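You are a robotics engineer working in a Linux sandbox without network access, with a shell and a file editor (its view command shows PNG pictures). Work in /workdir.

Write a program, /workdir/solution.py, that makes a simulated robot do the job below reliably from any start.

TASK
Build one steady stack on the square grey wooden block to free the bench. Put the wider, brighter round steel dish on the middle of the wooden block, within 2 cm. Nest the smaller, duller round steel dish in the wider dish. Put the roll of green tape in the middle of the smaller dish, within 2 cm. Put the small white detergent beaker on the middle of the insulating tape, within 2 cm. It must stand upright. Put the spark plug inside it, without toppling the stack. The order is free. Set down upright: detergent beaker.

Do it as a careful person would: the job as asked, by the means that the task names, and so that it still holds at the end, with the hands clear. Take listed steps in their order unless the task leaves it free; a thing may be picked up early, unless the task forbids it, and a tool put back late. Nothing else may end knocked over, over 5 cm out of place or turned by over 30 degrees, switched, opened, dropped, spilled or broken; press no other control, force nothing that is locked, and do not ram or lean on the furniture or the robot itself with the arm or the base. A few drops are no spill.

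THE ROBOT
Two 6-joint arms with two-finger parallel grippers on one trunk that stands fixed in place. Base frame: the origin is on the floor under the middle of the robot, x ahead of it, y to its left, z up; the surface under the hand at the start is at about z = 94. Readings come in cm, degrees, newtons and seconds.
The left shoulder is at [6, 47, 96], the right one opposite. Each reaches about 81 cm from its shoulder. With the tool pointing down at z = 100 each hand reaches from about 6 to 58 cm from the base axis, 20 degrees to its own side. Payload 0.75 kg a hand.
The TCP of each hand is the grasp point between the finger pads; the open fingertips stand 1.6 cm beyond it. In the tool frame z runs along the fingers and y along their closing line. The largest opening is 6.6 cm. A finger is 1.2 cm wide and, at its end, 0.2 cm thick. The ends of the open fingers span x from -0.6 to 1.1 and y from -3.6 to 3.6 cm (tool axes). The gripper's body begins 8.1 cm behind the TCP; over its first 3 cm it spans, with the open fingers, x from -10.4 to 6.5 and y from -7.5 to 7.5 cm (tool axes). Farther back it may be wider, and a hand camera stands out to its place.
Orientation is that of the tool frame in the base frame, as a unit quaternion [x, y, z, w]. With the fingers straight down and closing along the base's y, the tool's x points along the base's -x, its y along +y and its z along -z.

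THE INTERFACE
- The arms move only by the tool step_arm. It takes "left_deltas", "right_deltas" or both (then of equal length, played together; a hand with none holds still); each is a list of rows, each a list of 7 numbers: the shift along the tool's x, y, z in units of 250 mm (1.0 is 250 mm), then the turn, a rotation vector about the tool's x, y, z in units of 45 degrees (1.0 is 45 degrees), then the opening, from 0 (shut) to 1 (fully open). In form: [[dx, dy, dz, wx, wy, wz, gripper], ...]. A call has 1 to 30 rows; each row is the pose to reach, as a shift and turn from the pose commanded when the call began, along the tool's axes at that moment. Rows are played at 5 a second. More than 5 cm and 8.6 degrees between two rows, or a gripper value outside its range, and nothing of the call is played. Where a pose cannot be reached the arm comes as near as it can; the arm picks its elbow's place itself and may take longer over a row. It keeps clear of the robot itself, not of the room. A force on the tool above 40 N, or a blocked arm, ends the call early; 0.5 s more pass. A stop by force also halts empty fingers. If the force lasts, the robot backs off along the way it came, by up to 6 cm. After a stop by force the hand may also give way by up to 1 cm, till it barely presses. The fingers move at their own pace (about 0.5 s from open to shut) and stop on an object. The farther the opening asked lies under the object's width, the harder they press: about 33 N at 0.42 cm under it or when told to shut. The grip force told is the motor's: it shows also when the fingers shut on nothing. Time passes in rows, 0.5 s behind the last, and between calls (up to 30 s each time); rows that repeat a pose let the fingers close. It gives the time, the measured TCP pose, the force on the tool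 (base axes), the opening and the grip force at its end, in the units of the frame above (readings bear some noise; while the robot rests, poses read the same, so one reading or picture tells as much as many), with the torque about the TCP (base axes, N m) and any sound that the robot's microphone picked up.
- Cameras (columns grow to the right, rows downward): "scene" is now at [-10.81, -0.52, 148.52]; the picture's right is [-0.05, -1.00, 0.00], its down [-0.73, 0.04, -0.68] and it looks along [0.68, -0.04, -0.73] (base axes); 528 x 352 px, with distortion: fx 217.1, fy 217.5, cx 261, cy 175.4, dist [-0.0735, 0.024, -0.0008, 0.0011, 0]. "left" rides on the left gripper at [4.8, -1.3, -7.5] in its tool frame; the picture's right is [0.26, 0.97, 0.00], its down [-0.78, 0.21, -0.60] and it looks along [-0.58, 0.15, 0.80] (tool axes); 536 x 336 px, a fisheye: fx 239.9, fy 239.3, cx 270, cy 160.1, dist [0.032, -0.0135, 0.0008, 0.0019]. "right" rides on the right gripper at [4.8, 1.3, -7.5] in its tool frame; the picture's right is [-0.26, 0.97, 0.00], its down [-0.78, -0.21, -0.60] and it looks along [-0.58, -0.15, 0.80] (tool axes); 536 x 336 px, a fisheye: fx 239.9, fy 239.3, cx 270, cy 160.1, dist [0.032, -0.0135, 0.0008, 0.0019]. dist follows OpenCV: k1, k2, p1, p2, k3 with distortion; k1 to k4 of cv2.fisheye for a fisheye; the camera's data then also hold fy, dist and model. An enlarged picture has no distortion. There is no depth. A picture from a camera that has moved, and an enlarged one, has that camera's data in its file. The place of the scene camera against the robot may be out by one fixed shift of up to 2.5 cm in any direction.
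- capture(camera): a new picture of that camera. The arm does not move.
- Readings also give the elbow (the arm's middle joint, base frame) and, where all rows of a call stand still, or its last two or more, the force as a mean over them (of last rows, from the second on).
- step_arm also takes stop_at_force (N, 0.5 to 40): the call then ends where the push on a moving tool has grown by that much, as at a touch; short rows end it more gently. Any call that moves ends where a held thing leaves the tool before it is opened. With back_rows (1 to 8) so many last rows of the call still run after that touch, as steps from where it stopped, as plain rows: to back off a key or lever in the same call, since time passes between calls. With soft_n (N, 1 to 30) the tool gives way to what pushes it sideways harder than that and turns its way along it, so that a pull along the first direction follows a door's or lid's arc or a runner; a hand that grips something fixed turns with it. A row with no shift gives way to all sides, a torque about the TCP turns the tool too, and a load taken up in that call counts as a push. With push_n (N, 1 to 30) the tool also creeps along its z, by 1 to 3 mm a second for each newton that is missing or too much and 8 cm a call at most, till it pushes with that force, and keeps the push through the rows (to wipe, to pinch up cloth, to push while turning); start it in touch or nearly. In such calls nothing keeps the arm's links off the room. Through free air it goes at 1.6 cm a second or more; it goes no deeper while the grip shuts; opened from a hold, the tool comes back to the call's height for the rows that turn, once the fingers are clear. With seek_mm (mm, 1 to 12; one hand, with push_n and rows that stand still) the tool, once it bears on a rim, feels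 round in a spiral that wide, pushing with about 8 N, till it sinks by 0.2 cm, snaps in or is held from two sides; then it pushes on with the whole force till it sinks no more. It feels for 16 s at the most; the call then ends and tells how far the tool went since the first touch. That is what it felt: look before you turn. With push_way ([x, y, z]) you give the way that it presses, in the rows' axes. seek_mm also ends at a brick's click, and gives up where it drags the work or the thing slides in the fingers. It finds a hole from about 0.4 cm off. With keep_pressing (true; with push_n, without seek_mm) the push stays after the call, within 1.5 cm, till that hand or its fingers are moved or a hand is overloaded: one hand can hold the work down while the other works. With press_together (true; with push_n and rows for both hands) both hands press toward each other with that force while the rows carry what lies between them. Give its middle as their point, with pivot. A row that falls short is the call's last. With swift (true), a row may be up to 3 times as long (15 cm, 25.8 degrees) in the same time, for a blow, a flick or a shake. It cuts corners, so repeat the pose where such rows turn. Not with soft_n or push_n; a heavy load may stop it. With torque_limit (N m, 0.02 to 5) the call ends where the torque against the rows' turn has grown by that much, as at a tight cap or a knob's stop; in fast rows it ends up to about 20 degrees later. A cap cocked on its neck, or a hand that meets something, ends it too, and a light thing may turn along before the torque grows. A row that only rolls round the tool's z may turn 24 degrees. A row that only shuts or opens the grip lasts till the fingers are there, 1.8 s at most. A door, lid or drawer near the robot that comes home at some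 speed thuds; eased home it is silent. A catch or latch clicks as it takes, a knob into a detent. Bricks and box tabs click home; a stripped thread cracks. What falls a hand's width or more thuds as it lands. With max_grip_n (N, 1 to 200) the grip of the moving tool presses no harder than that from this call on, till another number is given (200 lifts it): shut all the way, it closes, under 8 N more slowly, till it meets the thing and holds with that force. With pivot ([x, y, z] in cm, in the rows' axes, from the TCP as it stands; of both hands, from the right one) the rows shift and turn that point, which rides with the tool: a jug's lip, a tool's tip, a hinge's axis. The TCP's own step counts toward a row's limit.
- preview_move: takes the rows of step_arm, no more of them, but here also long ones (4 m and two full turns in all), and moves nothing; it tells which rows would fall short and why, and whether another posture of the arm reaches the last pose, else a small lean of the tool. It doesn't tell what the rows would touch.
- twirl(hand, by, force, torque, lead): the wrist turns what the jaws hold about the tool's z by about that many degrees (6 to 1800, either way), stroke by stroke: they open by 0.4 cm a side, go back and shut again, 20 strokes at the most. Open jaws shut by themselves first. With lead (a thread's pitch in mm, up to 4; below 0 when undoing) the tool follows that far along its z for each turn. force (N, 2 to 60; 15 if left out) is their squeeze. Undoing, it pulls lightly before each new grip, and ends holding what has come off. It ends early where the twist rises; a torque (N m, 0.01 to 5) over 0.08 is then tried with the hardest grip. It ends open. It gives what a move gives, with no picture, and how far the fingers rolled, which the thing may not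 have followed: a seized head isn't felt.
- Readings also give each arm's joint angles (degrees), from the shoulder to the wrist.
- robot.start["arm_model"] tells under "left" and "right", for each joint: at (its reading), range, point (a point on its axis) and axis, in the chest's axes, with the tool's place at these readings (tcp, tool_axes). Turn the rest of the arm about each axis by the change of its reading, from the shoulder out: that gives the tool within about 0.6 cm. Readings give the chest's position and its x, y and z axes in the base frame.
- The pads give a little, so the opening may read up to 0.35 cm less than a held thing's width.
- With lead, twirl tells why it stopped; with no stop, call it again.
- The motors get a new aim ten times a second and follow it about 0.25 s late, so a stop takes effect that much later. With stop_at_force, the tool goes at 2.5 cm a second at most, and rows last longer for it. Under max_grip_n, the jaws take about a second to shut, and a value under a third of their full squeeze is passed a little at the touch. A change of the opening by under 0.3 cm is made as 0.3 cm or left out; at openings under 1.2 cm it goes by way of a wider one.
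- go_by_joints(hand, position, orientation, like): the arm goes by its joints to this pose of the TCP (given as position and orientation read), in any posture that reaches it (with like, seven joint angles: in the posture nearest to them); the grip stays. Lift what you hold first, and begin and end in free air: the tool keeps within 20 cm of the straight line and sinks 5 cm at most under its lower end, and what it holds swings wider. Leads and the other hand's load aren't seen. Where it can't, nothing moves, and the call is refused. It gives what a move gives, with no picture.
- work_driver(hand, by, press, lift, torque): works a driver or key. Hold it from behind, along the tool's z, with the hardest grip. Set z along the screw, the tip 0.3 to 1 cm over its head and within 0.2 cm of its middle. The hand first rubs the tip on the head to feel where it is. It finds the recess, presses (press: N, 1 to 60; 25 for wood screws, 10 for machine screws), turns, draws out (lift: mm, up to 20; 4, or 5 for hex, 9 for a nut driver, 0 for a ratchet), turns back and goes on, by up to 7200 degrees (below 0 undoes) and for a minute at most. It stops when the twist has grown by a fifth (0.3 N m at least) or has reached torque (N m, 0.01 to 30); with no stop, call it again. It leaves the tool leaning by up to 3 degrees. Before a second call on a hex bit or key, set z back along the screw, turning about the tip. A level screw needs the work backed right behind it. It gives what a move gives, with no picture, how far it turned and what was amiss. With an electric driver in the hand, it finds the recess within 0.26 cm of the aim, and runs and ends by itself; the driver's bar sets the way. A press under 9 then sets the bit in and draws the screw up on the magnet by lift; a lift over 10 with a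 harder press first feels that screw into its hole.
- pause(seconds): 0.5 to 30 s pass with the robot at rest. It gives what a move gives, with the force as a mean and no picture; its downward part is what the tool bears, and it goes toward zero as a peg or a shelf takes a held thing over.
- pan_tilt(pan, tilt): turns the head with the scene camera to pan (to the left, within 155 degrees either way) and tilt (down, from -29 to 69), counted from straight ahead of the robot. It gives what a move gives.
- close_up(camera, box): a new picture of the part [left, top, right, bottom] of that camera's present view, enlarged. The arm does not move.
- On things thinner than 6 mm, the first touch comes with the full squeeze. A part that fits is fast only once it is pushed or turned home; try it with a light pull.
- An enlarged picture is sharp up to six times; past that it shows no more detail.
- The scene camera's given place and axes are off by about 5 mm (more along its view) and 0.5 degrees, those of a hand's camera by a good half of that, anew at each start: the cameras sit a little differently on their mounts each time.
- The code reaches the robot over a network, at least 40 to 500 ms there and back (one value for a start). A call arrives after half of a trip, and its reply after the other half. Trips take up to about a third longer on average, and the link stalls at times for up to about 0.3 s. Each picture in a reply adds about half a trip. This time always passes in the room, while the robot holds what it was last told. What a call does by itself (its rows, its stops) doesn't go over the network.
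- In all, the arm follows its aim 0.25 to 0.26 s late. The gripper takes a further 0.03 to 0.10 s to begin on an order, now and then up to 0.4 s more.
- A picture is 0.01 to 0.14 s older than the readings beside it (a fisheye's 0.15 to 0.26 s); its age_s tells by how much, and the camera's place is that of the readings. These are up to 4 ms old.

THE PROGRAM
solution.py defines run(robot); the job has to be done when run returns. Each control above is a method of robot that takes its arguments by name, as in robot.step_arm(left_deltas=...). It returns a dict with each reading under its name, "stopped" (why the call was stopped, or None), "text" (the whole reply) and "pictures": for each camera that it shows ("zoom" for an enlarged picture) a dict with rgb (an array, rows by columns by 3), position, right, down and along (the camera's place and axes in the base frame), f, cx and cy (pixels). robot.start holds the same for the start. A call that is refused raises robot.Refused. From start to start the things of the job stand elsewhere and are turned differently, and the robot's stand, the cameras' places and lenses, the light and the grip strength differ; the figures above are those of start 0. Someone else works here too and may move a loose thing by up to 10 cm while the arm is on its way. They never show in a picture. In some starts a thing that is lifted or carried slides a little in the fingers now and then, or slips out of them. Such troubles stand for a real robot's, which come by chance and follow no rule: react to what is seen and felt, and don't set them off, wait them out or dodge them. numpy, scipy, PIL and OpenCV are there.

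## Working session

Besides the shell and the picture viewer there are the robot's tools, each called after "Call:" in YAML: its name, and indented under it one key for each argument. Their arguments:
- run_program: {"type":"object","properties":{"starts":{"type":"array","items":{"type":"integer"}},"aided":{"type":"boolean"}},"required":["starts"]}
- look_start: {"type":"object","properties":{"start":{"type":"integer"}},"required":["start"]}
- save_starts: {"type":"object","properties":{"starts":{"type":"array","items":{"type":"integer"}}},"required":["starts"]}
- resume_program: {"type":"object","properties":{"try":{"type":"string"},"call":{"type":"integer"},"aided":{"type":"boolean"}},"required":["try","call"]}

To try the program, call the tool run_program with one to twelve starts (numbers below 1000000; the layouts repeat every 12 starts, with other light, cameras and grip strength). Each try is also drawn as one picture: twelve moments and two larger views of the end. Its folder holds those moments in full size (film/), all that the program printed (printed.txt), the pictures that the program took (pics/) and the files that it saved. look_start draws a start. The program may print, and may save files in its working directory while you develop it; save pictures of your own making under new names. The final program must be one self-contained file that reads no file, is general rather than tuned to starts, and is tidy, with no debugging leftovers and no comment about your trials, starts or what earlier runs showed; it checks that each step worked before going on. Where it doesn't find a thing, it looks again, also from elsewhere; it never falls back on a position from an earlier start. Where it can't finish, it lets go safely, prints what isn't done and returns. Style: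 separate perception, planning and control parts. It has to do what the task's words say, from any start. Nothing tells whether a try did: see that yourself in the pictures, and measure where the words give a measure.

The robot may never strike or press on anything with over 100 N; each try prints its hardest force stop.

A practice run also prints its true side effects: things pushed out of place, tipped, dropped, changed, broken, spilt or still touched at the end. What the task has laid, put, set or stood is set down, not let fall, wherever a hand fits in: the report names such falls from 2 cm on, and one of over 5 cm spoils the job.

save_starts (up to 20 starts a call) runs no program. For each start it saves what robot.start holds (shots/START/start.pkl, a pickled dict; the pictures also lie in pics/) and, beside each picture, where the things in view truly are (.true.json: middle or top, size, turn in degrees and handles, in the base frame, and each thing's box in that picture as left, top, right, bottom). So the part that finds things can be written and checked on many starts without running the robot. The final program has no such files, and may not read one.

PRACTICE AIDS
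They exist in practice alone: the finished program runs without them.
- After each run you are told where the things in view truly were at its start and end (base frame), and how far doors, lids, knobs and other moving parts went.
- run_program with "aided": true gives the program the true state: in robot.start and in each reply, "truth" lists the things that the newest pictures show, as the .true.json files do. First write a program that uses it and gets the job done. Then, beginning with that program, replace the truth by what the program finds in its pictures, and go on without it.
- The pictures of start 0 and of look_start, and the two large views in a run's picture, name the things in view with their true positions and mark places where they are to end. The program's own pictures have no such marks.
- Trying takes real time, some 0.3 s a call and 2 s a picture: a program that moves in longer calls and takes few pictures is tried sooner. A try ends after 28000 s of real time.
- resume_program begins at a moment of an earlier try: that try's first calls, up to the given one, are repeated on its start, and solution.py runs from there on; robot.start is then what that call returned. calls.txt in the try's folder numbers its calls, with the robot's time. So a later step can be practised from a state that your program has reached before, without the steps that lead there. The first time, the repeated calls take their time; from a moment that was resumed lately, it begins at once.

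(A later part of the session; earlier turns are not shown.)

```bash
cd /workdir && cat src/c_perception.py
```

```text
# ============================================================================
# Perception
# ============================================================================

class View:
    """A picture without distortion, its camera and its edges."""

    def __init__(self, picture):
        left, _, right = np.linalg.svd(np.stack([picture[k] for k in ("right", "down", "along")], 1))
        self.pose = shift(picture["position"])
        self.pose[:3, :3] = left @ right
        self.focal = float(picture["f"])
        self.centre = np.array([picture["cx"], picture["cy"]], float)
        self.colour = cv2.GaussianBlur(picture["rgb"].astype(np.float32), (0, 0), 0.7)
        self.tone = np.sqrt(self.colour)
        self.lightness = np.log(self.colour.min(2) + 8)
        self.clear = cv2.erode(picture.get("valid", np.ones(self.colour.shape[:2], np.uint8)),
                               np.ones((7, 7), np.uint8), borderValue=0)
        self._fields = {}

    @property
    def eye(self):
        return origin(self.pose)

    @cached_property
    def bench_colour(self):
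        """The logarithm of the usual colour among the greyer pixels, which is that of the bench."""
        tints = np.log(self.colour[self.clear > 0] + 8)
        saturation = np.ptp(tints, axis=1)
        return np.median(tints[saturation <= max(np.percentile(saturation, 30), 0.3)], axis=0)

    @cached_property
    def chroma(self):
        """How far the hue of each pixel is from that of the bench."""
        return np.ptp(np.log(self.colour + 8) - self.bench_colour, axis=2) * self.clear

    def project(self, points):
        local = (points - self.eye) @ self.pose[:3, :3]
        return self.centre + self.focal * local[..., :2] / np.maximum(local[..., 2:], 1e-2)

    def aim(self):
        """The point of the bench that the camera looks at."""
        return self.eye + z_axis(self.pose) * (BENCH_Z - self.eye[2]) / z_axis(self.pose)[2]

    def pixels_per_cm(self, point):
        return self.focal / max((point - self.eye) @ z_axis(self.pose), 5.0)

    def normals(self, points, tangents):
        """Where outline points fall in the picture, and the way across the outline there."""
        pixels = self.project(points)
        along = unit(self.project(points + 0.02 * tangents) - pixels)
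        return pixels, np.stack([along[..., 1], -along[..., 0]], -1)

    @staticmethod
    def sample(image, pixels):
        flat = np.clip(pixels.reshape(-1, 2), -9, 9999).astype(np.float32)
        grid = np.resize(flat, (len(flat) // 1024 + 1, 1024, 2))
        values = cv2.remap(image, grid, None, cv2.INTER_LINEAR, borderValue=0)
        return values.reshape((-1,) + image.shape[2:])[:len(flat)].reshape(
            pixels.shape[:-1] + image.shape[2:])

    def hide(self, points):
        """Leave out the part of the picture that the hull of these points covers."""
        ahead = points[(points - self.eye) @ z_axis(self.pose) > 0.5]
        if len(ahead) > 2:
            hull = cv2.convexHull(np.clip(self.project(ahead), -2e4, 2e4).astype(np.int32))
            cv2.fillConvexPoly(self.clear, hull, 0)
            self._fields.clear()

    def field(self, blur):
        """Edge strength (0 to 1) and direction, as a vector at twice the edge's angle."""
        if 0 not in self._fields:
            dx, dy = (cv2.Sobel(self.tone, -1, *order) / 8 for order in ((1, 0), (0, 1)))
            doubled = np.dstack([(dx * dx - dy * dy).sum(2), 2 * (dx * dy).sum(2)])
            self._fields[0] = doubled * (self.clear / (norm(doubled) + 0.08))[..., None]
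        if blur not in self._fields:
            self._fields[blur] = cv2.GaussianBlur(self._fields[0], (0, 0), blur)
        return self._fields[blur]

    def response(self, pixels, normals, blur):
        """How much of an edge with the given normal there is at each pixel."""
        value, (x, y) = self.sample(self.field(blur), pixels), np.moveaxis(normals, -1, 0)
        return value[..., 0] * (x * x - y * y) + value[..., 1] * 2 * x * y


def stitch(pictures):
    """One picture from enlarged parts of the same view."""
    focal = max(p["f"] for p in pictures)
    corners = np.array([(np.array(corner) - (p["cx"], p["cy"])) * focal / p["f"]
                        for p in pictures for corner in ((0, 0), p["rgb"].shape[1::-1])])
    centre = -corners.min(0)
    width, height = np.ptp(corners, axis=0).astype(int)
    total, weight = np.zeros((height, width, 3), np.float32), np.zeros((height, width), np.float32)
    for picture in pictures:
        scale = focal / picture["f"]
        warp = np.c_[scale * np.eye(2), centre - scale * np.array([picture["cx"], picture["cy"]])]
        ramps = [np.minimum(np.arange(n), np.arange(n)[::-1]) for n in picture["rgb"].shape[:2]]
        share = cv2.warpAffine(np.outer(*ramps).astype(np.float32), warp, (width, height))
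        part = cv2.warpAffine(picture["rgb"].astype(np.float32), warp, (width, height),
                              flags=cv2.INTER_CUBIC, borderMode=cv2.BORDER_REPLICATE)
        overlap = (share > 0) & (weight > 0)
        if overlap.any():
            part *= (np.median(total[overlap] / weight[overlap, None])
                     / max(np.median(part[overlap]), 1.0))
        total += part * share[..., None]
        weight += share
    rgb = np.clip(total / np.maximum(weight, 1e-6)[..., None], 0, 255)
    return dict(pictures[0], rgb=rgb, valid=(weight > 0).astype(np.uint8),
                f=focal, cx=centre[0], cy=centre[1])


def unhidden(points, eye, thing, others):
    """Which points of a thing neither it nor the other things hide from the eye."""
    steps = np.arange(0.2, 18.0, 0.15)
    rays = points[:, None] + steps[:, None] * unit(eye - points)[:, None]
    before_eye = steps < norm(eye - points)[:, None]
    seen = ~((thing.distance(rays) < -0.04) & before_eye).any(1)
    for other in others:
        if other is not thing and other.pose is not None and (
                norm(origin(other.pose) - origin(thing.pose)) < 30):
            margin = np.minimum(0.15, steps / 4 - 0.15)
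            seen &= ~((other.distance(rays) < margin) & before_eye).any(1)
    return seen


def seen_outline(eye, thing, others=()):
    """Points and tangents of a thing's outline that can be seen from the eye."""
    points, tangents = thing.shape.outline(transform(inverse(thing.pose), eye[None])[0])
    points, tangents = transform(thing.pose, points), rotate(thing.pose, tangents)
    seen = unhidden(points, eye, thing, others)
    return points[seen], tangents[seen]


def pictured_outline(view, thing, others=()):
    points, tangents = seen_outline(view.eye, thing, others)
    shown = view.sample(view.clear, view.project(points)) > 0
    return points[shown], tangents[shown]


def nearest_edges(view, points, tangents, reach):
    """For each outline point the likeliest edge within reach (pixels): place, normal, weight."""
    pixels, normals = view.normals(points, tangents)
    offsets = np.arange(-reach - 1, reach + 1.01, 0.5)
    line = pixels[:, None] + offsets[:, None] * normals[:, None]
    sideways = normals[:, None, ::-1] * (1, -1)
    tones = sum(view.sample(view.tone, line + k * sideways) for k in (-1.5, 0, 1.5)) / 3
    slope, offsets, line = norm(tones[:, 2:] - tones[:, :-2]), offsets[1:-1], line[:, 1:-1]
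    quality = np.maximum(view.response(line, normals[:, None], 0), 0)
    quality[:, 1:-1] *= (slope[:, 1:-1] >= slope[:, 2:]) & (slope[:, 1:-1] > slope[:, :-2])
    quality[:, [0, -1]] = 0
    merit = quality * slope ** 0.25 * np.exp(-0.5 * (offsets / (0.7 * reach)) ** 2)
    rows, best = np.arange(len(points)), np.clip(merit.argmax(1), 1, len(offsets) - 2)
    before, peak, after = (slope[rows, best + k] for k in (-1, 0, 1))
    fine = np.clip(0.5 * (before - after) / np.minimum(before - 2 * peak + after, -1e-6), -1, 1)
    return pixels + (offsets[best] + 0.5 * fine)[:, None] * normals, normals, quality[rows, best]


def support(view, thing, others=()):
    """How much of the thing's outline lies on edges (0 to 1), and how much of it is in view."""
    points, tangents = pictured_outline(view, thing, others)
    if len(points) < 8:
        return 0.0, 0.0
    pixels, normals = view.normals(points, tangents)
    slack = max(1.0, 0.06 * view.pixels_per_cm(origin(thing.pose)))
    found, _, quality = nearest_edges(view, points, tangents, round(slack) + 1)
    hit = quality * np.clip(2 - norm(found - pixels) / slack, 0, 1)
    return hit.mean(), len(points) / len(seen_outline(view.eye, thing)[0])


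@dataclass
class Prior:
    """Where something is believed to be, with the covariance of its shift and its turn about a pivot."""
    pose: np.ndarray
    covariance: np.ndarray
    pivot: np.ndarray

    @classmethod
    def within(cls, pose, spread, frame=None):
        """A prior whose spread is given along the axes of a frame, or else about the pose's origin."""
        frame = shift(origin(pose)) if frame is None else frame
        root = np.kron(np.eye(2), frame[:3, :3]) * spread
        return cls(pose, root @ root.T, origin(frame))

    def widened(self, factor):
        return replace(self, covariance=factor ** 2 * self.covariance)

    def departure(self, pose):
        return displacement(shift(self.pivot), pose @ inverse(self.pose) @ shift(self.pivot))

    def surprise(self, pose):
        """The square of a pose's departure, counted in standard deviations."""
        departure = self.departure(pose)
        return departure @ np.linalg.solve(self.covariance, departure)


def search(view, points, tangents, prior):
    """The rigid motion, within a prior's spread, that best lays an outline on edges."""
    if len(points) < 8:
        return np.eye(4)
    keep = np.linspace(0, len(points) - 1, min(len(points), 110)).astype(int)
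    points, tangents, root = points[keep], tangents[keep], np.linalg.cholesky(prior.covariance).T
    random = np.random.default_rng(0)
    draws = np.vstack([np.zeros(6), random.normal(size=(2400, 6))])
    travel = norm(view.project(transform(twist(draws[:60] @ root, prior.pivot), points))
                  - view.project(points))
    step, blur = 1.0, np.clip(np.median(travel) / 4, 2, 10)
    for _ in range(5):
        motions = twist(draws @ root, prior.pivot)
        pixels, normals = view.normals(transform(motions, points), rotate(motions, tangents))
        merit = np.maximum(view.response(pixels, normals, round(blur)), 0).mean(1)
        merit *= np.exp(-0.02 * (draws ** 2).sum(1))
        best = draws[np.argsort(-merit)[:30]]
        step, blur = 0.45 * step, max(1.0, 0.6 * blur)
        draws = np.vstack([best, np.repeat(best, 20, 0) + step * random.normal(size=(600, 6))])
    return twist(best[0] @ root, prior.pivot)


def adjust(view, priors, others=(), camera=None, reaches=(5, 3, 2, 2)):
    """Fit the poses of things ({thing: Prior}), and the camera's if it has a prior, to the edges.

    Gives the information (an inverse covariance) that the picture holds on the camera's pose.
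    """
    bodies = list(priors.items()) + [(view, camera or Prior.within(view.pose, 1e-4))]
    stiffness = np.linalg.inv(block_diag(*(prior.covariance for _, prior in bodies)))
    for reach in reaches:
        matches = []
        for thing in priors:
            points, tangents = pictured_outline(view, thing, others)
            matches.append((transform(inverse(thing.pose), points),
                            *nearest_edges(view, points, tangents, reach)))
        for _ in range(3):
            departures = [prior.departure(body.pose) for body, prior in bodies]
            pivots = [prior.pivot + d[:3] for (_, prior), d in zip(bodies, departures)]
            normal, gradient = stiffness.copy(), stiffness @ np.concatenate(departures)
            for k, (thing, (local, found, normals, quality)) in enumerate(zip(priors, matches)):
                points = transform(thing.pose, local)
                pixels = view.project(points)
                error = ((pixels - found) * normals).sum(1)
                pull = np.stack([((view.project(points + 1e-3 * axis) - pixels) * normals).sum(1)
                                 for axis in (X, Y, Z)], 1) * 1e3
                jacobian = np.zeros((len(points), len(stiffness)))
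                for block, sign in ((k, 1), (len(priors), -1)):
                    moment = np.radians(np.cross(points - pivots[block], pull))
                    jacobian[:, 6 * block:6 * block + 6] = sign * np.c_[pull, moment]
                noise = 1.0 + 0.08 * view.pixels_per_cm(origin(thing.pose))
                weight = quality / (1 + (error / (0.35 * reach)) ** 2) / noise ** 2
                normal += jacobian.T @ (jacobian * weight[:, None])
                gradient += jacobian.T @ (weight * error)
            steps = -np.linalg.solve(normal, gradient).reshape(-1, 6)
            for (body, _), step, pivot in zip(bodies, steps, pivots):
                body.pose = twist(step, pivot) @ body.pose
    return np.linalg.inv(np.linalg.inv(normal)[-6:, -6:]) - stiffness[-6:, -6:]


def settled(view, thing, prior, others=()):
    """A copy of a thing, moved from its prior on to its outline in the picture."""
    trial = replace(thing, pose=prior.pose)
    trial.pose = search(view, *seen_outline(view.eye, trial, others), prior) @ trial.pose
    adjust(view, {trial: prior}, others)
    return trial


def likeness(view, thing, poses):
    return thing.paleness(view, poses, thing.level) if thing.paleness else np.ones(poses.shape[:-2])


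def roundness(view, thing):
    """Less than 1 where a thing is seen so nearly edge-on that straight lines could pass for it."""
    if thing.shape.radius < thing.shape.height:
        return 1.0
    return min(1.0, abs(unit(view.eye - thing.place) @ z_axis(thing.pose)) / 0.5)


def candidates(view, thing, height, allowed, count):
    """The poses on a level surface at which the edges look most like the thing."""
    foot, rise = np.r_[view.eye[:2], height], view.eye[2] - height
    cell = 0.4 if thing.shape.radius < 2 else 0.7
    ranges = np.arange(cell, 100, cell)
    ways = np.arange(-180, 180, np.degrees(cell / max(1.4 * rise, 25)))
    places = shift(foot) @ turn(Z, ways)[None] @ shift(ranges[:, None] * X)[:, None]
    usable = allowed(origin(places)) & (view.sample(view.clear, view.project(origin(places))) > 0)
    blur = max(1, round(0.45 * cell * view.focal / (1.5 * rise)))
    found = []
    for rest, period in thing.rests[:1] if thing.level else thing.rests:
        attitudes = turn(Z, np.arange(0, max(period, 1), 7.5 if period < 180 else 12)) @ rest
        scores = np.zeros((len(attitudes),) + usable.shape)
        for band in np.array_split(np.arange(len(ranges)), 10):
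            rows, columns = np.nonzero(usable[band])
            if not len(rows):
                continue
            eye = np.array([-ranges[band].mean(), 0, rise])
            for k, attitude in enumerate(attitudes):
                poses = places[band[rows], columns] @ attitude
                score = likeness(view, thing, poses)
                likely = score > 0.2
                outline = seen_outline(eye, replace(thing, pose=attitude))
                points, tangents = (part[np.linspace(0, len(part) - 1, 48).astype(int)] for part in outline)
                frames = poses[likely] @ inverse(attitude)
                edges = view.response(*view.normals(transform(frames, points), rotate(frames, tangents)), blur)
                scores[k, band[rows][likely], columns[likely]] = score[likely] * edges.mean(1)
        best = scores.max(0)
        for row, column in np.argwhere((best == maximum_filter(best, 5)) & (best > 0)):
            pose = places[row, column] @ attitudes[scores[:, row, column].argmax()]
            found.append((best[row, column], pose))
    return [pose for _, pose in sorted(found, key=lambda item: -item[0])[:count]]


def finger_offset(view):
    """How far the open fingers appear from their place in the tool frame, or None if not seen."""
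    prior = Prior.within(np.eye(4), (0.3, 0.3, 0.35, 0.1, 0.1, 0.1))
    fingers = settled(view, Thing("fingers", Gripper), prior)
    return fingers.place if support(view, fingers)[0] > 0.6 else None


@dataclass
class Fit:
    """One reading of a picture: the poses of the camera and the things, and those things that it shows."""
    merit: float
    poses: dict
    seen: list
    information: np.ndarray
    complete: bool

    def apply(self):
        for body, pose in self.poses.items():
            body.pose = pose


class Scene:
    """What is believed about the things, and how pictures change that."""

    GLIMPSE, FAIR_VIEW = 0.12, 0.3
    NEAR = 42.0

    def __init__(self):
        self.things = make_things()
        self.held = None
        self.phantoms = []
        self.area = np.zeros((0, 3))

    def standing(self, but=None):
        """The things with a known pose that are not in a hand."""
        return [t for t in self.things if t.pose is not None and t not in (self.held, but)]

    def missing(self):
        return [t for t in self.things if t.pose is None]

    def obstacles(self):
        """The standing things, and the lost ones where they last were."""
        return self.standing() + [replace(t, pose=t.last_pose) for t in self.missing() if t.last_pose is not None]

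    def pile(self, thing):
        """A thing with those that lie over or under it."""
        return [other for other in self.standing()
                if norm((other.place - thing.place)[:2]) < max(thing.shape.radius, other.shape.radius)]

    def widen_area(self):
        """The work area is the part of the bench between the places where the things have stood."""
        points = np.vstack([self.area] + [t.skin() for t in self.standing() if t.confirmed])
        self.area = points[ConvexHull(points[:, :2]).vertices] * (1, 1, 0) + BENCH_Z * Z

    def margin(self, points):
        """How far inside the work area each point lies, seen from above."""
        inward = np.cross(Z, unit(np.roll(self.area, -1, 0) - self.area))
        return (points @ inward.T - (self.area * inward).sum(1)).min(-1)

    def confirm(self, thing):
        """Note that a thing has been seen. If it rests as usual, that tells its height and its tilt."""
        thing.confirmed, thing.sightings = True, thing.sightings + 1
        rest = thing.rests[0][0]
        under = [other for other in self.pile(thing) if self.things.index(other) < self.things.index(thing)]
        base = under[-1] if under else None
        rise = (base.seat()[2] if base else BENCH_Z) + origin(rest)[2] - thing.place[2]
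        axis = z_axis(turn(Z, bearing(z_axis(thing.pose))) @ rest)
        if abs(rise) < min(0.6, thing.shape.radius / 5) and angle_between(z_axis(thing.pose), axis) < 5:
            righting = spin(np.degrees(np.cross(z_axis(thing.pose), axis)), thing.place)
            thing.pose, thing.level = shift(rise * Z) @ righting @ thing.pose, True
            if base:
                for other in under:
                    other.confirmed = True

    def refute(self, thing):
        """Note that a thing is not where it was believed to be."""
        self.phantoms.append((thing, thing.place))
        thing.lose()

    def discredited(self, view, thing, places):
        """Where a thing has been believed in vain: once, for a distant view, or three times."""
        count = sum(norm((places - place)[..., :2]) < 2.5 for phantom, place in self.phantoms if phantom is thing)
        return count >= np.where(norm(places - view.eye) > self.NEAR, 1, 3)

    def shows(self, view, thing, others, margin=0.0):
        """Whether a thing is seen at its pose. A bare, pale one has to look pale, and clearly so from near."""
        score, share = support(view, thing, others)
        bare = thing.on_bench() and all(other.place[2] < thing.place[2] + 2 for other in self.pile(thing))
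        if thing.paleness and bare and (share > 0.7 or not thing.sightings):
            if share < self.FAIR_VIEW or likeness(view, thing, thing.pose) < 0.2:
                return False
            margin = max(margin, 0.1 * (norm(thing.place - view.eye) < 18))
        return score >= thing.proof + margin and share >= self.GLIMPSE

    def denies(self, view, thing):
        """Whether the picture has a near, open view of a thing's place and nothing like it is there."""
        score, share = support(view, thing, self.standing())
        return score < 0.33 and share > 0.5 and norm(thing.place - view.eye) < self.NEAR

    def in_view(self, view):
        others = self.standing()
        return [t for t in others if support(view, t, others)[1] >= self.GLIMPSE]

    def _fit(self, view, camera, width, expected):
        """Fit the camera to the landmarks, and then on its own each thing that does not go with them."""
        others, loose = self.standing(), camera.widened(width)
        priors = {thing: Prior.within(thing.pose, thing.doubt) for thing in expected if not thing.suspect}
        if priors:
            points, tangents = map(np.vstack, zip(*(pictured_outline(view, t, others) for t in priors)))
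            view.pose = inverse(search(view, points, tangents, loose)) @ view.pose
            adjust(view, priors, others, loose, (8, 5, 3))
        stragglers = [thing for thing in expected if thing.suspect or not self.shows(view, thing, others)]
        complete = True
        for thing in stragglers:
            thing.pose, rest = priors.pop(thing, thing).pose, self.standing(but=thing)
            if support(view, thing, rest)[1] > self.FAIR_VIEW:
                prior = Prior.within(thing.pose, 2 * (STANDING if thing.level else ASKEW))
                trial, complete = settled(view, thing, prior, rest), complete and thing.suspect
                if self.shows(view, trial, rest, margin=0.0 if thing.suspect else 0.1):
                    thing.pose, priors[thing] = trial.pose, prior
        information = adjust(view, priors, others, loose, (3, 2))
        evidence = sum(score * np.sqrt(share) * (0.7 if thing in stragglers else 1.0)
                       for thing in priors for score, share in [support(view, thing, others)])
        return Fit(evidence - 0.05 * max(camera.surprise(view.pose) - 8, 0),
                   {body: body.pose for body in expected + [view]}, list(priors), information, complete)

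    def register(self, view, camera):
        """Correct the camera's pose by the things in its picture, and theirs.

        Gives the things that were seen and the information gained on the camera's pose.
        """
        expected = self.in_view(view)
        best = unchanged = Fit(0.0, {body: body.pose for body in expected + [view]}, [], np.zeros((6, 6)), False)
        for width, handicap in ((1.3, 0.0), (3.0, 0.15)):
            if expected and not best.complete:
                fit = self._fit(view, camera, width, expected)
                best = fit if fit.merit > best.merit + handicap else best
                unchanged.apply()
        best.apply()
        return best.seen, best.information

    def track(self, view, thing, tips, fresh):
        """Follow a held thing, which may slide or swing about the fingertips; tell whether it was seen."""
        prior = Prior.within(thing.pose, (0.1, 0.05, 0.12, 1.5, 2.0, 1.0), tips)
        others, best = self.standing(), 0.0
        for width, handicap in ((2.5, 0.0), (6, 0.1)) if fresh else ((1, 0.0), (2.5, 0.04), (6, 0.14)):
            trial = settled(view, thing, prior.widened(width), others)
            score, share = support(view, trial, others)
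            if share >= 0.15 and score - handicap > max(best, thing.proof):
                best, thing.pose = score - handicap, trial.pose
            if best > 0.75:
                break
        return best > 0

    def _best_match(self, view, thing, level, height, centre, reach):
        """What looks most like a thing on one surface, resting level or anyhow, and its score."""
        others, room = self.standing(but=thing), 0.5 * min(thing.shape.radius, 3)

        def allowed(places):
            free = (norm((places - centre)[..., :2]) < reach) & ~self.discredited(view, thing, places)
            for other in others:
                if other.place[2] < height + 1.5:
                    free &= other.distance(places + (room + 0.3) * Z) > room
            return free

        sought, best = replace(thing, level=level), (0.0, None)
        for pose in candidates(view, sought, height, allowed, 16 if thing.paleness else 5):
            trial = settled(view, sought, Prior.within(pose, 1.2 * STANDING if level else 1.6 * ASKEW), others)
            score, share = support(view, trial, others)
            score *= likeness(view, trial, trial.pose) ** 0.35 * min(1, share / 0.55) * roundness(view, trial)
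            if score > best[0] and gap(trial.skin(), others) > -0.8 and trial.skin()[:, 2].min() > height - 0.8:
                best = score, trial
        return best

    def find(self, view, thing, centre, reach, anyhow=False):
        """Search the bench around a point for a thing; tell whether it was found.

        With anyhow it may also lie on something else, askew, or on its side.
        """
        surfaces, sure = [(BENCH_Z, centre, reach)], thing.proof + 0.1
        if anyhow:
            surfaces += [(base.seat()[2], base.place, base.shape.radius)
                         for base in self.things[:self.things.index(thing)] if base.pose is not None]
        best, found = thing.hint, None
        for level, surface in product((True, False) if anyhow else (True,), surfaces):
            if level or best < sure + 0.05:
                score, trial = self._best_match(view, thing, level, *surface)
                if score > (best if level else max(best + 0.08, sure)):
                    best, found = score, trial
        if found:
            thing.expect(found.pose, found.level)
            thing.confirmed = thing.level and not thing.paleness and best > 0.7
        return bool(found)

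    def find_inside(self, view, thing, cup):
        """Search a cup for a rod that leans in it; tell whether it was found."""
        others, best = self.standing(but=thing), (0.0, None)
        for way, lean, end in product(range(0, 360, 30), (16, 28), (0, 180)):
            pose = (shift(cup.seat() + 0.1 * Z) @ turn(Z, way) @ shift((1.9 - lean / 9) * X)
                    @ turn(Y, lean) @ shift(thing.shape.height * Z) @ turn(Y, end))
            trial = replace(thing, pose=pose)
            adjust(view, {trial: Prior.within(pose, (0.3, 0.3, 0.15, 4, 4, 4))}, others, reaches=(9, 5, 3))
            score, share = support(view, trial, others)
            best = max(best, (score * min(1, share / 0.5), trial.pose), key=lambda match: match[0])
        if best[0] > 0.33:
            thing.expect(best[1])
            thing.confirmed = True
        return best[0] > 0.33
```

```bash
cd /workdir && cat src/a_geometry.py src/b_models.py
```

```text
"""Stack two dishes, a roll of tape, a beaker and a spark plug on a wooden block.

Lengths are in cm, angles in degrees, poses are 4x4 matrices in the base frame.

Models       shapes of the things and of the gripper
Perception   finds and tracks the things by fitting their outlines to pictures
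Planning     chooses a hand, a grasp and clear, reachable ways
Control      moves the arms and works the cameras
Task         pick, place, check and recover
"""
from contextlib import suppress
from dataclasses import dataclass, replace
from functools import cached_property
from itertools import product, takewhile

import cv2
import numpy as np
from scipy.linalg import block_diag
from scipy.ndimage import maximum_filter
from scipy.spatial import ConvexHull
from scipy.spatial.transform import Rotation

# ============================================================================
# Geometry
# ============================================================================

X, Y, Z = np.eye(3)


def norm(v):
    return np.linalg.norm(v, axis=-1)


def unit(v):
    return v / (norm(v)[..., None] + 1e-12)


def angle_between(a, b):
    return np.degrees(np.arccos(np.clip((unit(a) * unit(b)).sum(-1), -1, 1)))


def bearing(v):
    return np.degrees(np.arctan2(v[..., 1], v[..., 0]))


def shift(offset):
    offset = np.asarray(offset, float)
    pose = np.zeros(offset.shape[:-1] + (4, 4)) + np.eye(4)
    pose[..., :3, 3] = offset
    return pose


def spin(vector, pivot=(0.0, 0.0, 0.0)):
    """The turn by a rotation vector about a point."""
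    vector = np.asarray(vector, float)
    pose = shift(np.zeros_like(vector))
    matrices = Rotation.from_rotvec(vector.reshape(-1, 3), degrees=True).as_matrix()
    pose[..., :3, :3] = matrices.reshape(vector.shape + (3,))
    return shift(pivot) @ pose @ shift(np.negative(pivot))


def turn(axis, degrees, pivot=(0.0, 0.0, 0.0)):
    return spin(np.asarray(degrees, float)[..., None] * axis, pivot)


def twist(six, pivot):
    """The motion given by a shift and a rotation vector about a point."""
    return shift(six[..., :3]) @ spin(six[..., 3:], pivot)


def rotation_vector(pose):
    return Rotation.from_matrix(pose[..., :3, :3]).as_rotvec(degrees=True)


def inverse(pose):
    return np.linalg.inv(pose)


def origin(pose):
    return pose[..., :3, 3]


def z_axis(pose):
    return pose[..., :3, 2]


def rotate(pose, vectors):
    return vectors @ np.swapaxes(pose[..., :3, :3], -1, -2)


def transform(pose, points):
    """Points (n, 3) under one pose, or under each of a stack of poses."""
    return rotate(pose, points) + origin(pose)[..., None, :]


def displacement(start, end):
    """The shift, and the turn about its own origin, that take one pose to another."""
    return np.concatenate([origin(end) - origin(start), rotation_vector(end @ inverse(start))], -1)


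def straight_line(start, end, count):
    share = np.linspace(0, 1, count)[:, None]
    return twist(share * displacement(start, end), origin(start)) @ start


def box_points(low, high, step):
    """Points on the faces of a box."""
    axes = [np.linspace(a, b, int(np.ceil((b - a) / step)) + 1) for a, b in zip(low, high)]
    points = np.array(list(product(*axes)))
    return points[(np.isclose(points, low) | np.isclose(points, high)).any(1)]


# ============================================================================
# Models
# ============================================================================

BENCH_Z = 94.0


class Block:
    """A square block with softened edges; the origin is in the middle of its foot."""

    def __init__(self, side, height):
        self.half = np.array([side, side, height]) / 2
        self.radius = self.reach = side / np.sqrt(2)
        self.height = self.seat = height
        self.skin = box_points(-self.half, self.half, 2.0) + Z * height / 2

    def distance(self, points):
        excess = np.abs(points - Z * self.half[2]) - self.half
        return norm(np.maximum(excess, 0)) + np.minimum(excess.max(-1), 0)

    def outline(self, eye):
        """Points and tangents of the silhouette seen from the eye."""
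        half = self.half[0] - 0.06
        along = np.linspace(-half + 0.6, half - 0.6, 22)[:, None]
        heights = np.linspace(0.5, self.height - 0.5, 7)[:, None]
        sides = [X, Y, -X, -Y]
        facing = [eye @ side > half for side in sides]
        points, tangents = [], []
        for k, side in enumerate(sides):
            across = sides[k - 1]
            level = 0.04 if facing[k] else self.height - 0.06
            points.append(half * side + along * across + level * Z)
            tangents.append(np.tile(across, (len(along), 1)))
            if facing[k] != facing[k - 1]:
                points.append(half * (side + across) + heights * Z)
                tangents.append(np.tile(Z, (len(heights), 1)))
        return np.vstack(points), np.vstack(tangents)


class Lathe:
    """A solid of revolution about z, given by its cross-section as (radius, height) corners.

    rings are its sharp circular edges, flanks the straight stretches of its silhouette,
    and seat is the height at which it carries another thing.
    """

    CELL, MARGIN = 0.025, 1.0

    def __init__(self, section, rings, flanks, seat=0.0, spacing=0.45):
        section = np.array(section, float)
        self.rings, self.flanks, self.seat, self.spacing = rings, flanks, seat, spacing
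        self.radius, self.height = section.max(0)
        self.reach = max(self.radius, -section[:, 1].min())
        self.corner = np.array([0.0, section[:, 1].min() - self.MARGIN])
        size = ((section.max(0) + self.MARGIN - self.corner) / self.CELL).astype(int)
        solid = np.zeros(size[::-1], np.uint8)
        cv2.fillPoly(solid, [np.round((section - self.corner) / self.CELL).astype(np.int32)], 1)
        self.table = self.CELL * (cv2.distanceTransform(1 - solid, cv2.DIST_L2, 5)
                                  - cv2.distanceTransform(solid, cv2.DIST_L2, 5))
        self.skin = np.vstack([self._circle(r, h, 16)[0] for r, h in section if r > 0])

    @staticmethod
    def _circle(radius, height, count):
        angles = np.arange(count) * 2 * np.pi / count
        outward = np.stack([np.cos(angles), np.sin(angles), 0 * angles], 1)
        return radius * outward + height * Z, np.cross(Z, outward)

    def distance(self, points):
        cell = (np.stack([np.hypot(points[..., 0], points[..., 1]), points[..., 2]], -1)
                - self.corner) / self.CELL
        inside = np.clip(cell, 0, np.array(self.table.shape[::-1]) - 1)
        index = (inside + 0.5).astype(int)
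        return self.table[index[..., 1], index[..., 0]] + norm(cell - inside) * self.CELL

    def outline(self, eye):
        """Points and tangents of the edges and of the silhouette seen from the eye."""
        parts = [self._circle(r, h, max(8, round(2 * np.pi * r / self.spacing)))
                 for r, h in self.rings]
        for (r0, h0), (r1, h1) in self.flanks:
            radius_at_eye = r0 + (r1 - r0) * (eye[2] - h0) / (h1 - h0)
            if abs(radius_at_eye) >= norm(eye[:2]):
                continue
            count = max(2, round(1.5 * abs(h1 - h0) / self.spacing))
            share = (np.arange(count)[:, None] + 0.5) / count
            for sign in (-1, 1):
                angle = np.arctan2(eye[1], eye[0]) + sign * np.arccos(radius_at_eye / norm(eye[:2]))
                outward = np.array([np.cos(angle), np.sin(angle), 0.0])
                start, end = r0 * outward + h0 * Z, r1 * outward + h1 * Z
                parts.append((start + share * (end - start), np.tile(unit(end - start), (count, 1))))
        return np.vstack([p for p, _ in parts]), np.vstack([t for _, t in parts])


BLOCK_SHAPE = Block(13.0, 5.0)
WIDE_DISH_SHAPE = Lathe(
    section=[(0, 0), (4.5, 0), (4.5, 0.9), (6.55, 0.9), (7.3, 3.9), (7.4, 4.2), (7.1, 4.2),
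             (6.36, 1.2), (0, 1.2)],
    rings=[(7.36, 4.22), (6.36, 1.2)], flanks=[], seat=1.4)
SMALL_DISH_SHAPE = Lathe(
    section=[(0, 0), (5.75, 0), (6.33, 3.5), (6.1, 3.5), (5.62, 0.38), (0, 0.38)],
    rings=[(6.3, 3.5), (5.64, 0.38), (5.78, 0.1)], flanks=[], seat=0.4)
TAPE_SHAPE = Lathe(
    section=[(1.7, 0), (3.1, 0), (3.1, 1.9), (1.7, 1.9)],
    rings=[(3.1, 1.9), (2.01, 1.9), (1.7, 1.9), (3.1, 0.0)], flanks=[], seat=1.9, spacing=0.35)
BEAKER_SHAPE = Lathe(
    section=[(0, 0), (2.25, 0), (2.5, 0.4), (2.87, 7.5), (2.65, 7.5), (2.28, 0.4), (0, 0.4)],
    rings=[(2.87, 7.5), (2.65, 7.5), (2.38, 0.15)], flanks=[((2.5, 0.5), (2.87, 7.4))],
    seat=0.4, spacing=0.35)
PLUG_SHAPE = Lathe(
    section=[(0, -3.55), (0.64, -3.34), (0.64, -2.04), (0.92, -2.04), (0.92, -1.28), (1.16, -1.28),
             (1.16, -0.18), (0.59, -0.18), (0.59, 2.39), (0.24, 2.85), (0.24, 3.6), (0, 3.6)],
    rings=[(0.62, -3.34), (0.92, -2.04), (1.05, -0.18), (0.22, 3.6)],
    flanks=[((0.64, -3.3), (0.64, -2.1)), ((0.92, -2.0), (0.92, -1.32)),
            ((1.16, -1.24), (1.16, -0.22)), ((0.59, -0.12), (0.59, 2.39)),
            ((0.59, 2.39), (0.36, 2.8)), ((0.22, 2.88), (0.22, 3.55))],
    spacing=0.25)


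@dataclass
class Paleness:
    """Tells a colourless thing by an even patch on it that is lighter than the bare bench around it.

    Where the thing may lie on something else, the patch is held against the points of foil instead.
    contrast is the range of lightness over which the patch goes from too dark to light enough.
    evenness is how much the patch may vary, and bareness how unlike the bench the surround may be.
    detail is the least number of pixels a cm at which this can be told.
    """
    body: np.ndarray
    patch: np.ndarray
    surround: np.ndarray
    foil: np.ndarray
    contrast: tuple
    evenness: float
    bareness: float
    detail: float

    def __call__(self, view, poses, on_bench):
        body, patch, around = (view.project(transform(poses, points))
                               for points in (self.body, self.patch, self.surround if on_bench else self.foil))
        shown, inner = view.sample(view.clear, patch) + 1e-6, view.sample(view.lightness, patch)
        level, bench = np.average(inner, -1, shown), view.bench_colour.min()
        outer = np.where(view.sample(view.clear, around), view.sample(view.lightness, around), bench)
        if not on_bench:
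            outer = np.maximum(np.percentile(outer, 20, -1, keepdims=True), bench)
        flaws = (np.average((inner - level[..., None]) ** 2, -1, shown) / self.evenness ** 2
                 + (np.median(np.abs(outer - bench), axis=-1) / self.bareness) ** 2
                 + (np.maximum(view.sample(view.chroma, body).mean(-1) - 0.15, 0) / 0.08) ** 2)
        sight = view.eye - origin(poses)
        judged = (shown.mean(-1) > 0.15) & (view.focal > self.detail * norm(sight)) & (unit(sight)[..., 2] > 0.42)
        return judged * np.exp(-flaws) * np.interp(level - np.median(outer, axis=-1), self.contrast, (0, 1))


BLOCK_TOP = np.array(list(product((-5, -1.7, 1.7, 5), (-5, -1.7, 1.7, 5), [5.0])))
BLOCK_SURROUND = np.array([(x, y, 5) for x, y in product((-8, -3, 3, 8), repeat=2) if 8 in (abs(x), abs(y))])
BLOCK_PALENESS = Paleness(
    body=BLOCK_TOP, patch=BLOCK_TOP, surround=BLOCK_SURROUND, foil=BLOCK_SURROUND,
    contrast=(0.0, 0.25), evenness=0.13, bareness=1.0, detail=3.0)
PLUG_PALENESS = Paleness(
    body=np.linspace(-3 * Z, 3 * Z, 7), patch=np.linspace((-0.15, 0, 1.4), (-0.15, 0, 2.2), 3),
    surround=np.array([(0, side * y, z) for side in (-1, 1) for y, z in (
        (0.7, -4.9), (2.2, -3.0), (2.4, -1.0), (2.0, 0.8), (1.7, 2.0), (1.4, 3.4), (0.7, 4.8))]),
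    foil=np.array(list(product([0], (-0.4, 0.4), (-2.9, -2.3, -1.7, -0.7)))),
    contrast=(0.15, 0.55), evenness=0.6, bareness=0.3, detail=5.3)

# How far a pose may be off, as a shift and a turn.
STANDING = np.array([0.4, 0.4, 0.01, 0.01, 0.01, 3.0])
ASKEW = np.array([0.4, 0.4, 0.4, 5.0, 5.0, 5.0])


@dataclass(eq=False)
class Thing:
    """One thing of the job.

    rests lists the ways it can lie on a level surface, the usual one first, each as
    (pose, period of its turn).
    proof is the share of its outline that has to lie on edges for it to count as seen,
    and hint the score that makes a place worth a closer look.
    paleness helps to find a thing on the bench whose outline alone is not distinct.
    pose is None while it is not known; last_pose then tells where it was lost.
    level says that it is known to rest as usual, on the bench or on the seat of another thing.
    sightings counts the pictures that have shown it at its pose.
    confirmed says that the pictures leave no doubt that it is still there.
    """
    name: str
    shape: object
    rests: list = ()
    proof: float = 0.5
    hint: float = 0.5
    paleness: Paleness = None
    pose: np.ndarray = None
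    last_pose: np.ndarray = None
    level: bool = False
    sightings: int = 0
    confirmed: bool = False

    @property
    def place(self):
        return origin(self.pose)

    @property
    def suspect(self):
        """Whether a picture has failed to show it where earlier ones did."""
        return self.sightings > 0 and not self.confirmed

    @property
    def doubt(self):
        return (STANDING if self.level else ASKEW) * max(0.75 ** self.sightings, 0.4)

    def distance(self, points):
        return self.shape.distance((points - self.place) @ self.pose[:3, :3])

    def skin(self):
        return transform(self.pose, self.shape.skin)

    def seat(self):
        return self.place + self.shape.seat * Z

    def on_bench(self):
        return self.skin()[:, 2].min() < BENCH_Z + 1.5

    def expect(self, pose, level=False):
        """Believe it to be at a new pose, which pictures have yet to confirm."""
        self.pose, self.level, self.sightings, self.confirmed = pose, level, 0, False

    def lose(self):
        self.last_pose = self.pose
        self.expect(None)


def gap(points, things):
    """How far each set of points stays from the things."""
    least = np.full(points.shape[:-2], np.inf)
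    for thing in things:
        near = norm(points - thing.place) < thing.shape.radius + thing.shape.height + 4
        distances = np.full(near.shape, np.inf)
        distances[near] = thing.distance(points[near])
        least = np.minimum(least, distances.min(-1))
    return least


def resting(shape, *tilts):
    """The rests of a round shape that touches a surface with its axis at each of the tilts."""
    return [(shift(-rotate(turn(Y, tilt), shape.skin)[:, 2].min() * Z) @ turn(Y, tilt), 360 if tilt else 0)
            for tilt in tilts]


def make_things():
    """The things in the order in which they are stacked."""
    return [
        Thing("wooden block", BLOCK_SHAPE, [(np.eye(4), 90)], 0.52, 0.45, BLOCK_PALENESS),
        Thing("wide dish", WIDE_DISH_SHAPE, resting(WIDE_DISH_SHAPE, 0, 12, 24, 36), 0.58, 0.55),
        Thing("small dish", SMALL_DISH_SHAPE, resting(SMALL_DISH_SHAPE, 0, 12, 24, 36), 0.55, 0.52),
        Thing("tape", TAPE_SHAPE, resting(TAPE_SHAPE, 0, 20, 40), 0.62, 0.6),
        Thing("beaker", BEAKER_SHAPE, resting(BEAKER_SHAPE, 0, 87, 65), 0.62, 0.6),
        Thing("spark plug", PLUG_SHAPE, resting(PLUG_SHAPE, 90), 0.39, 0.3, PLUG_PALENESS),
    ]


class Gripper:
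    """The hand in its tool frame: two wedge-shaped fingers on a rail, a camera and its mount."""

    OPEN = 6.6
    TIP = np.array([0.5, 0.0, 1.6])
    EYE = np.array([4.8, 0.0, -7.5])
    # Cross-sections of a shut finger: z, least and greatest x, inner and outer y.
    SECTIONS = np.array([(-8.0, -2.0, 2.4, 0.6, 2.6), (-4.2, -2.3, 2.7, 0.45, 2.55),
                         (-1.4, -1.02, 1.62, 0.25, 1.43), (1.6, 0.05, 1.02, -0.04, 0.1)])
    BODY = [box_points((-2.4, -7.5, -10.6), (2.4, 7.5, -8.0), 1.7),
            box_points((2.4, -2.6, -9.5), (6.2, 2.6, -6.5), 1.9),
            box_points((-11.2, -2.7, -14.5), (-5.5, 2.7, -9.0), 1.9),
            box_points((-5.5, -3.0, -21.0), (3.0, 3.0, -10.6), 3.0)]

    @classmethod
    def corners(cls, z, opening, side):
        """The four corners of a finger's cross-section at each z."""
        low, high, inner, outer = (np.interp(z, cls.SECTIONS[:, 0], c) for c in cls.SECTIONS.T[1:])
        return np.stack([np.stack([x, side * (y + opening / 2), z], -1)
                         for x, y in ((low, inner), (high, inner), (high, outer), (low, outer))])

    @classmethod
    def fingers(cls, opening):
        z = np.r_[np.arange(1.6, -2, -0.4), np.arange(-2.2, -8, -0.8)]
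        return [cls.corners(z, opening, side).reshape(-1, 3) for side in (-1, 1)]

    @classmethod
    def outline(cls, eye):
        """The silhouette of the open fingers' ends, as the hand's own camera sees it."""
        lines = []
        for side in (-1, 1):
            tip, root = cls.corners(np.array([1.6, -1.4]), cls.OPEN, side).swapaxes(0, 1)
            rays = (tip + root) / 2 - eye
            spread = rays @ np.cross(rays.mean(0), root.mean(0) - tip.mean(0)) / norm(rays)
            lines += [np.linspace(tip[k], root[k], 24)[1:] for k in (spread.argmin(), spread.argmax())]
            lines.append(np.linspace(tip[0], tip[1], 8)[1:-1])
        return np.vstack(lines), np.vstack([unit(np.gradient(line, axis=0)) for line in lines])

    @staticmethod
    def distance(points):
        """The outline is all in sight of the hand's camera, so nothing of it counts as hidden."""
        return np.ones(points.shape[:-1])
```

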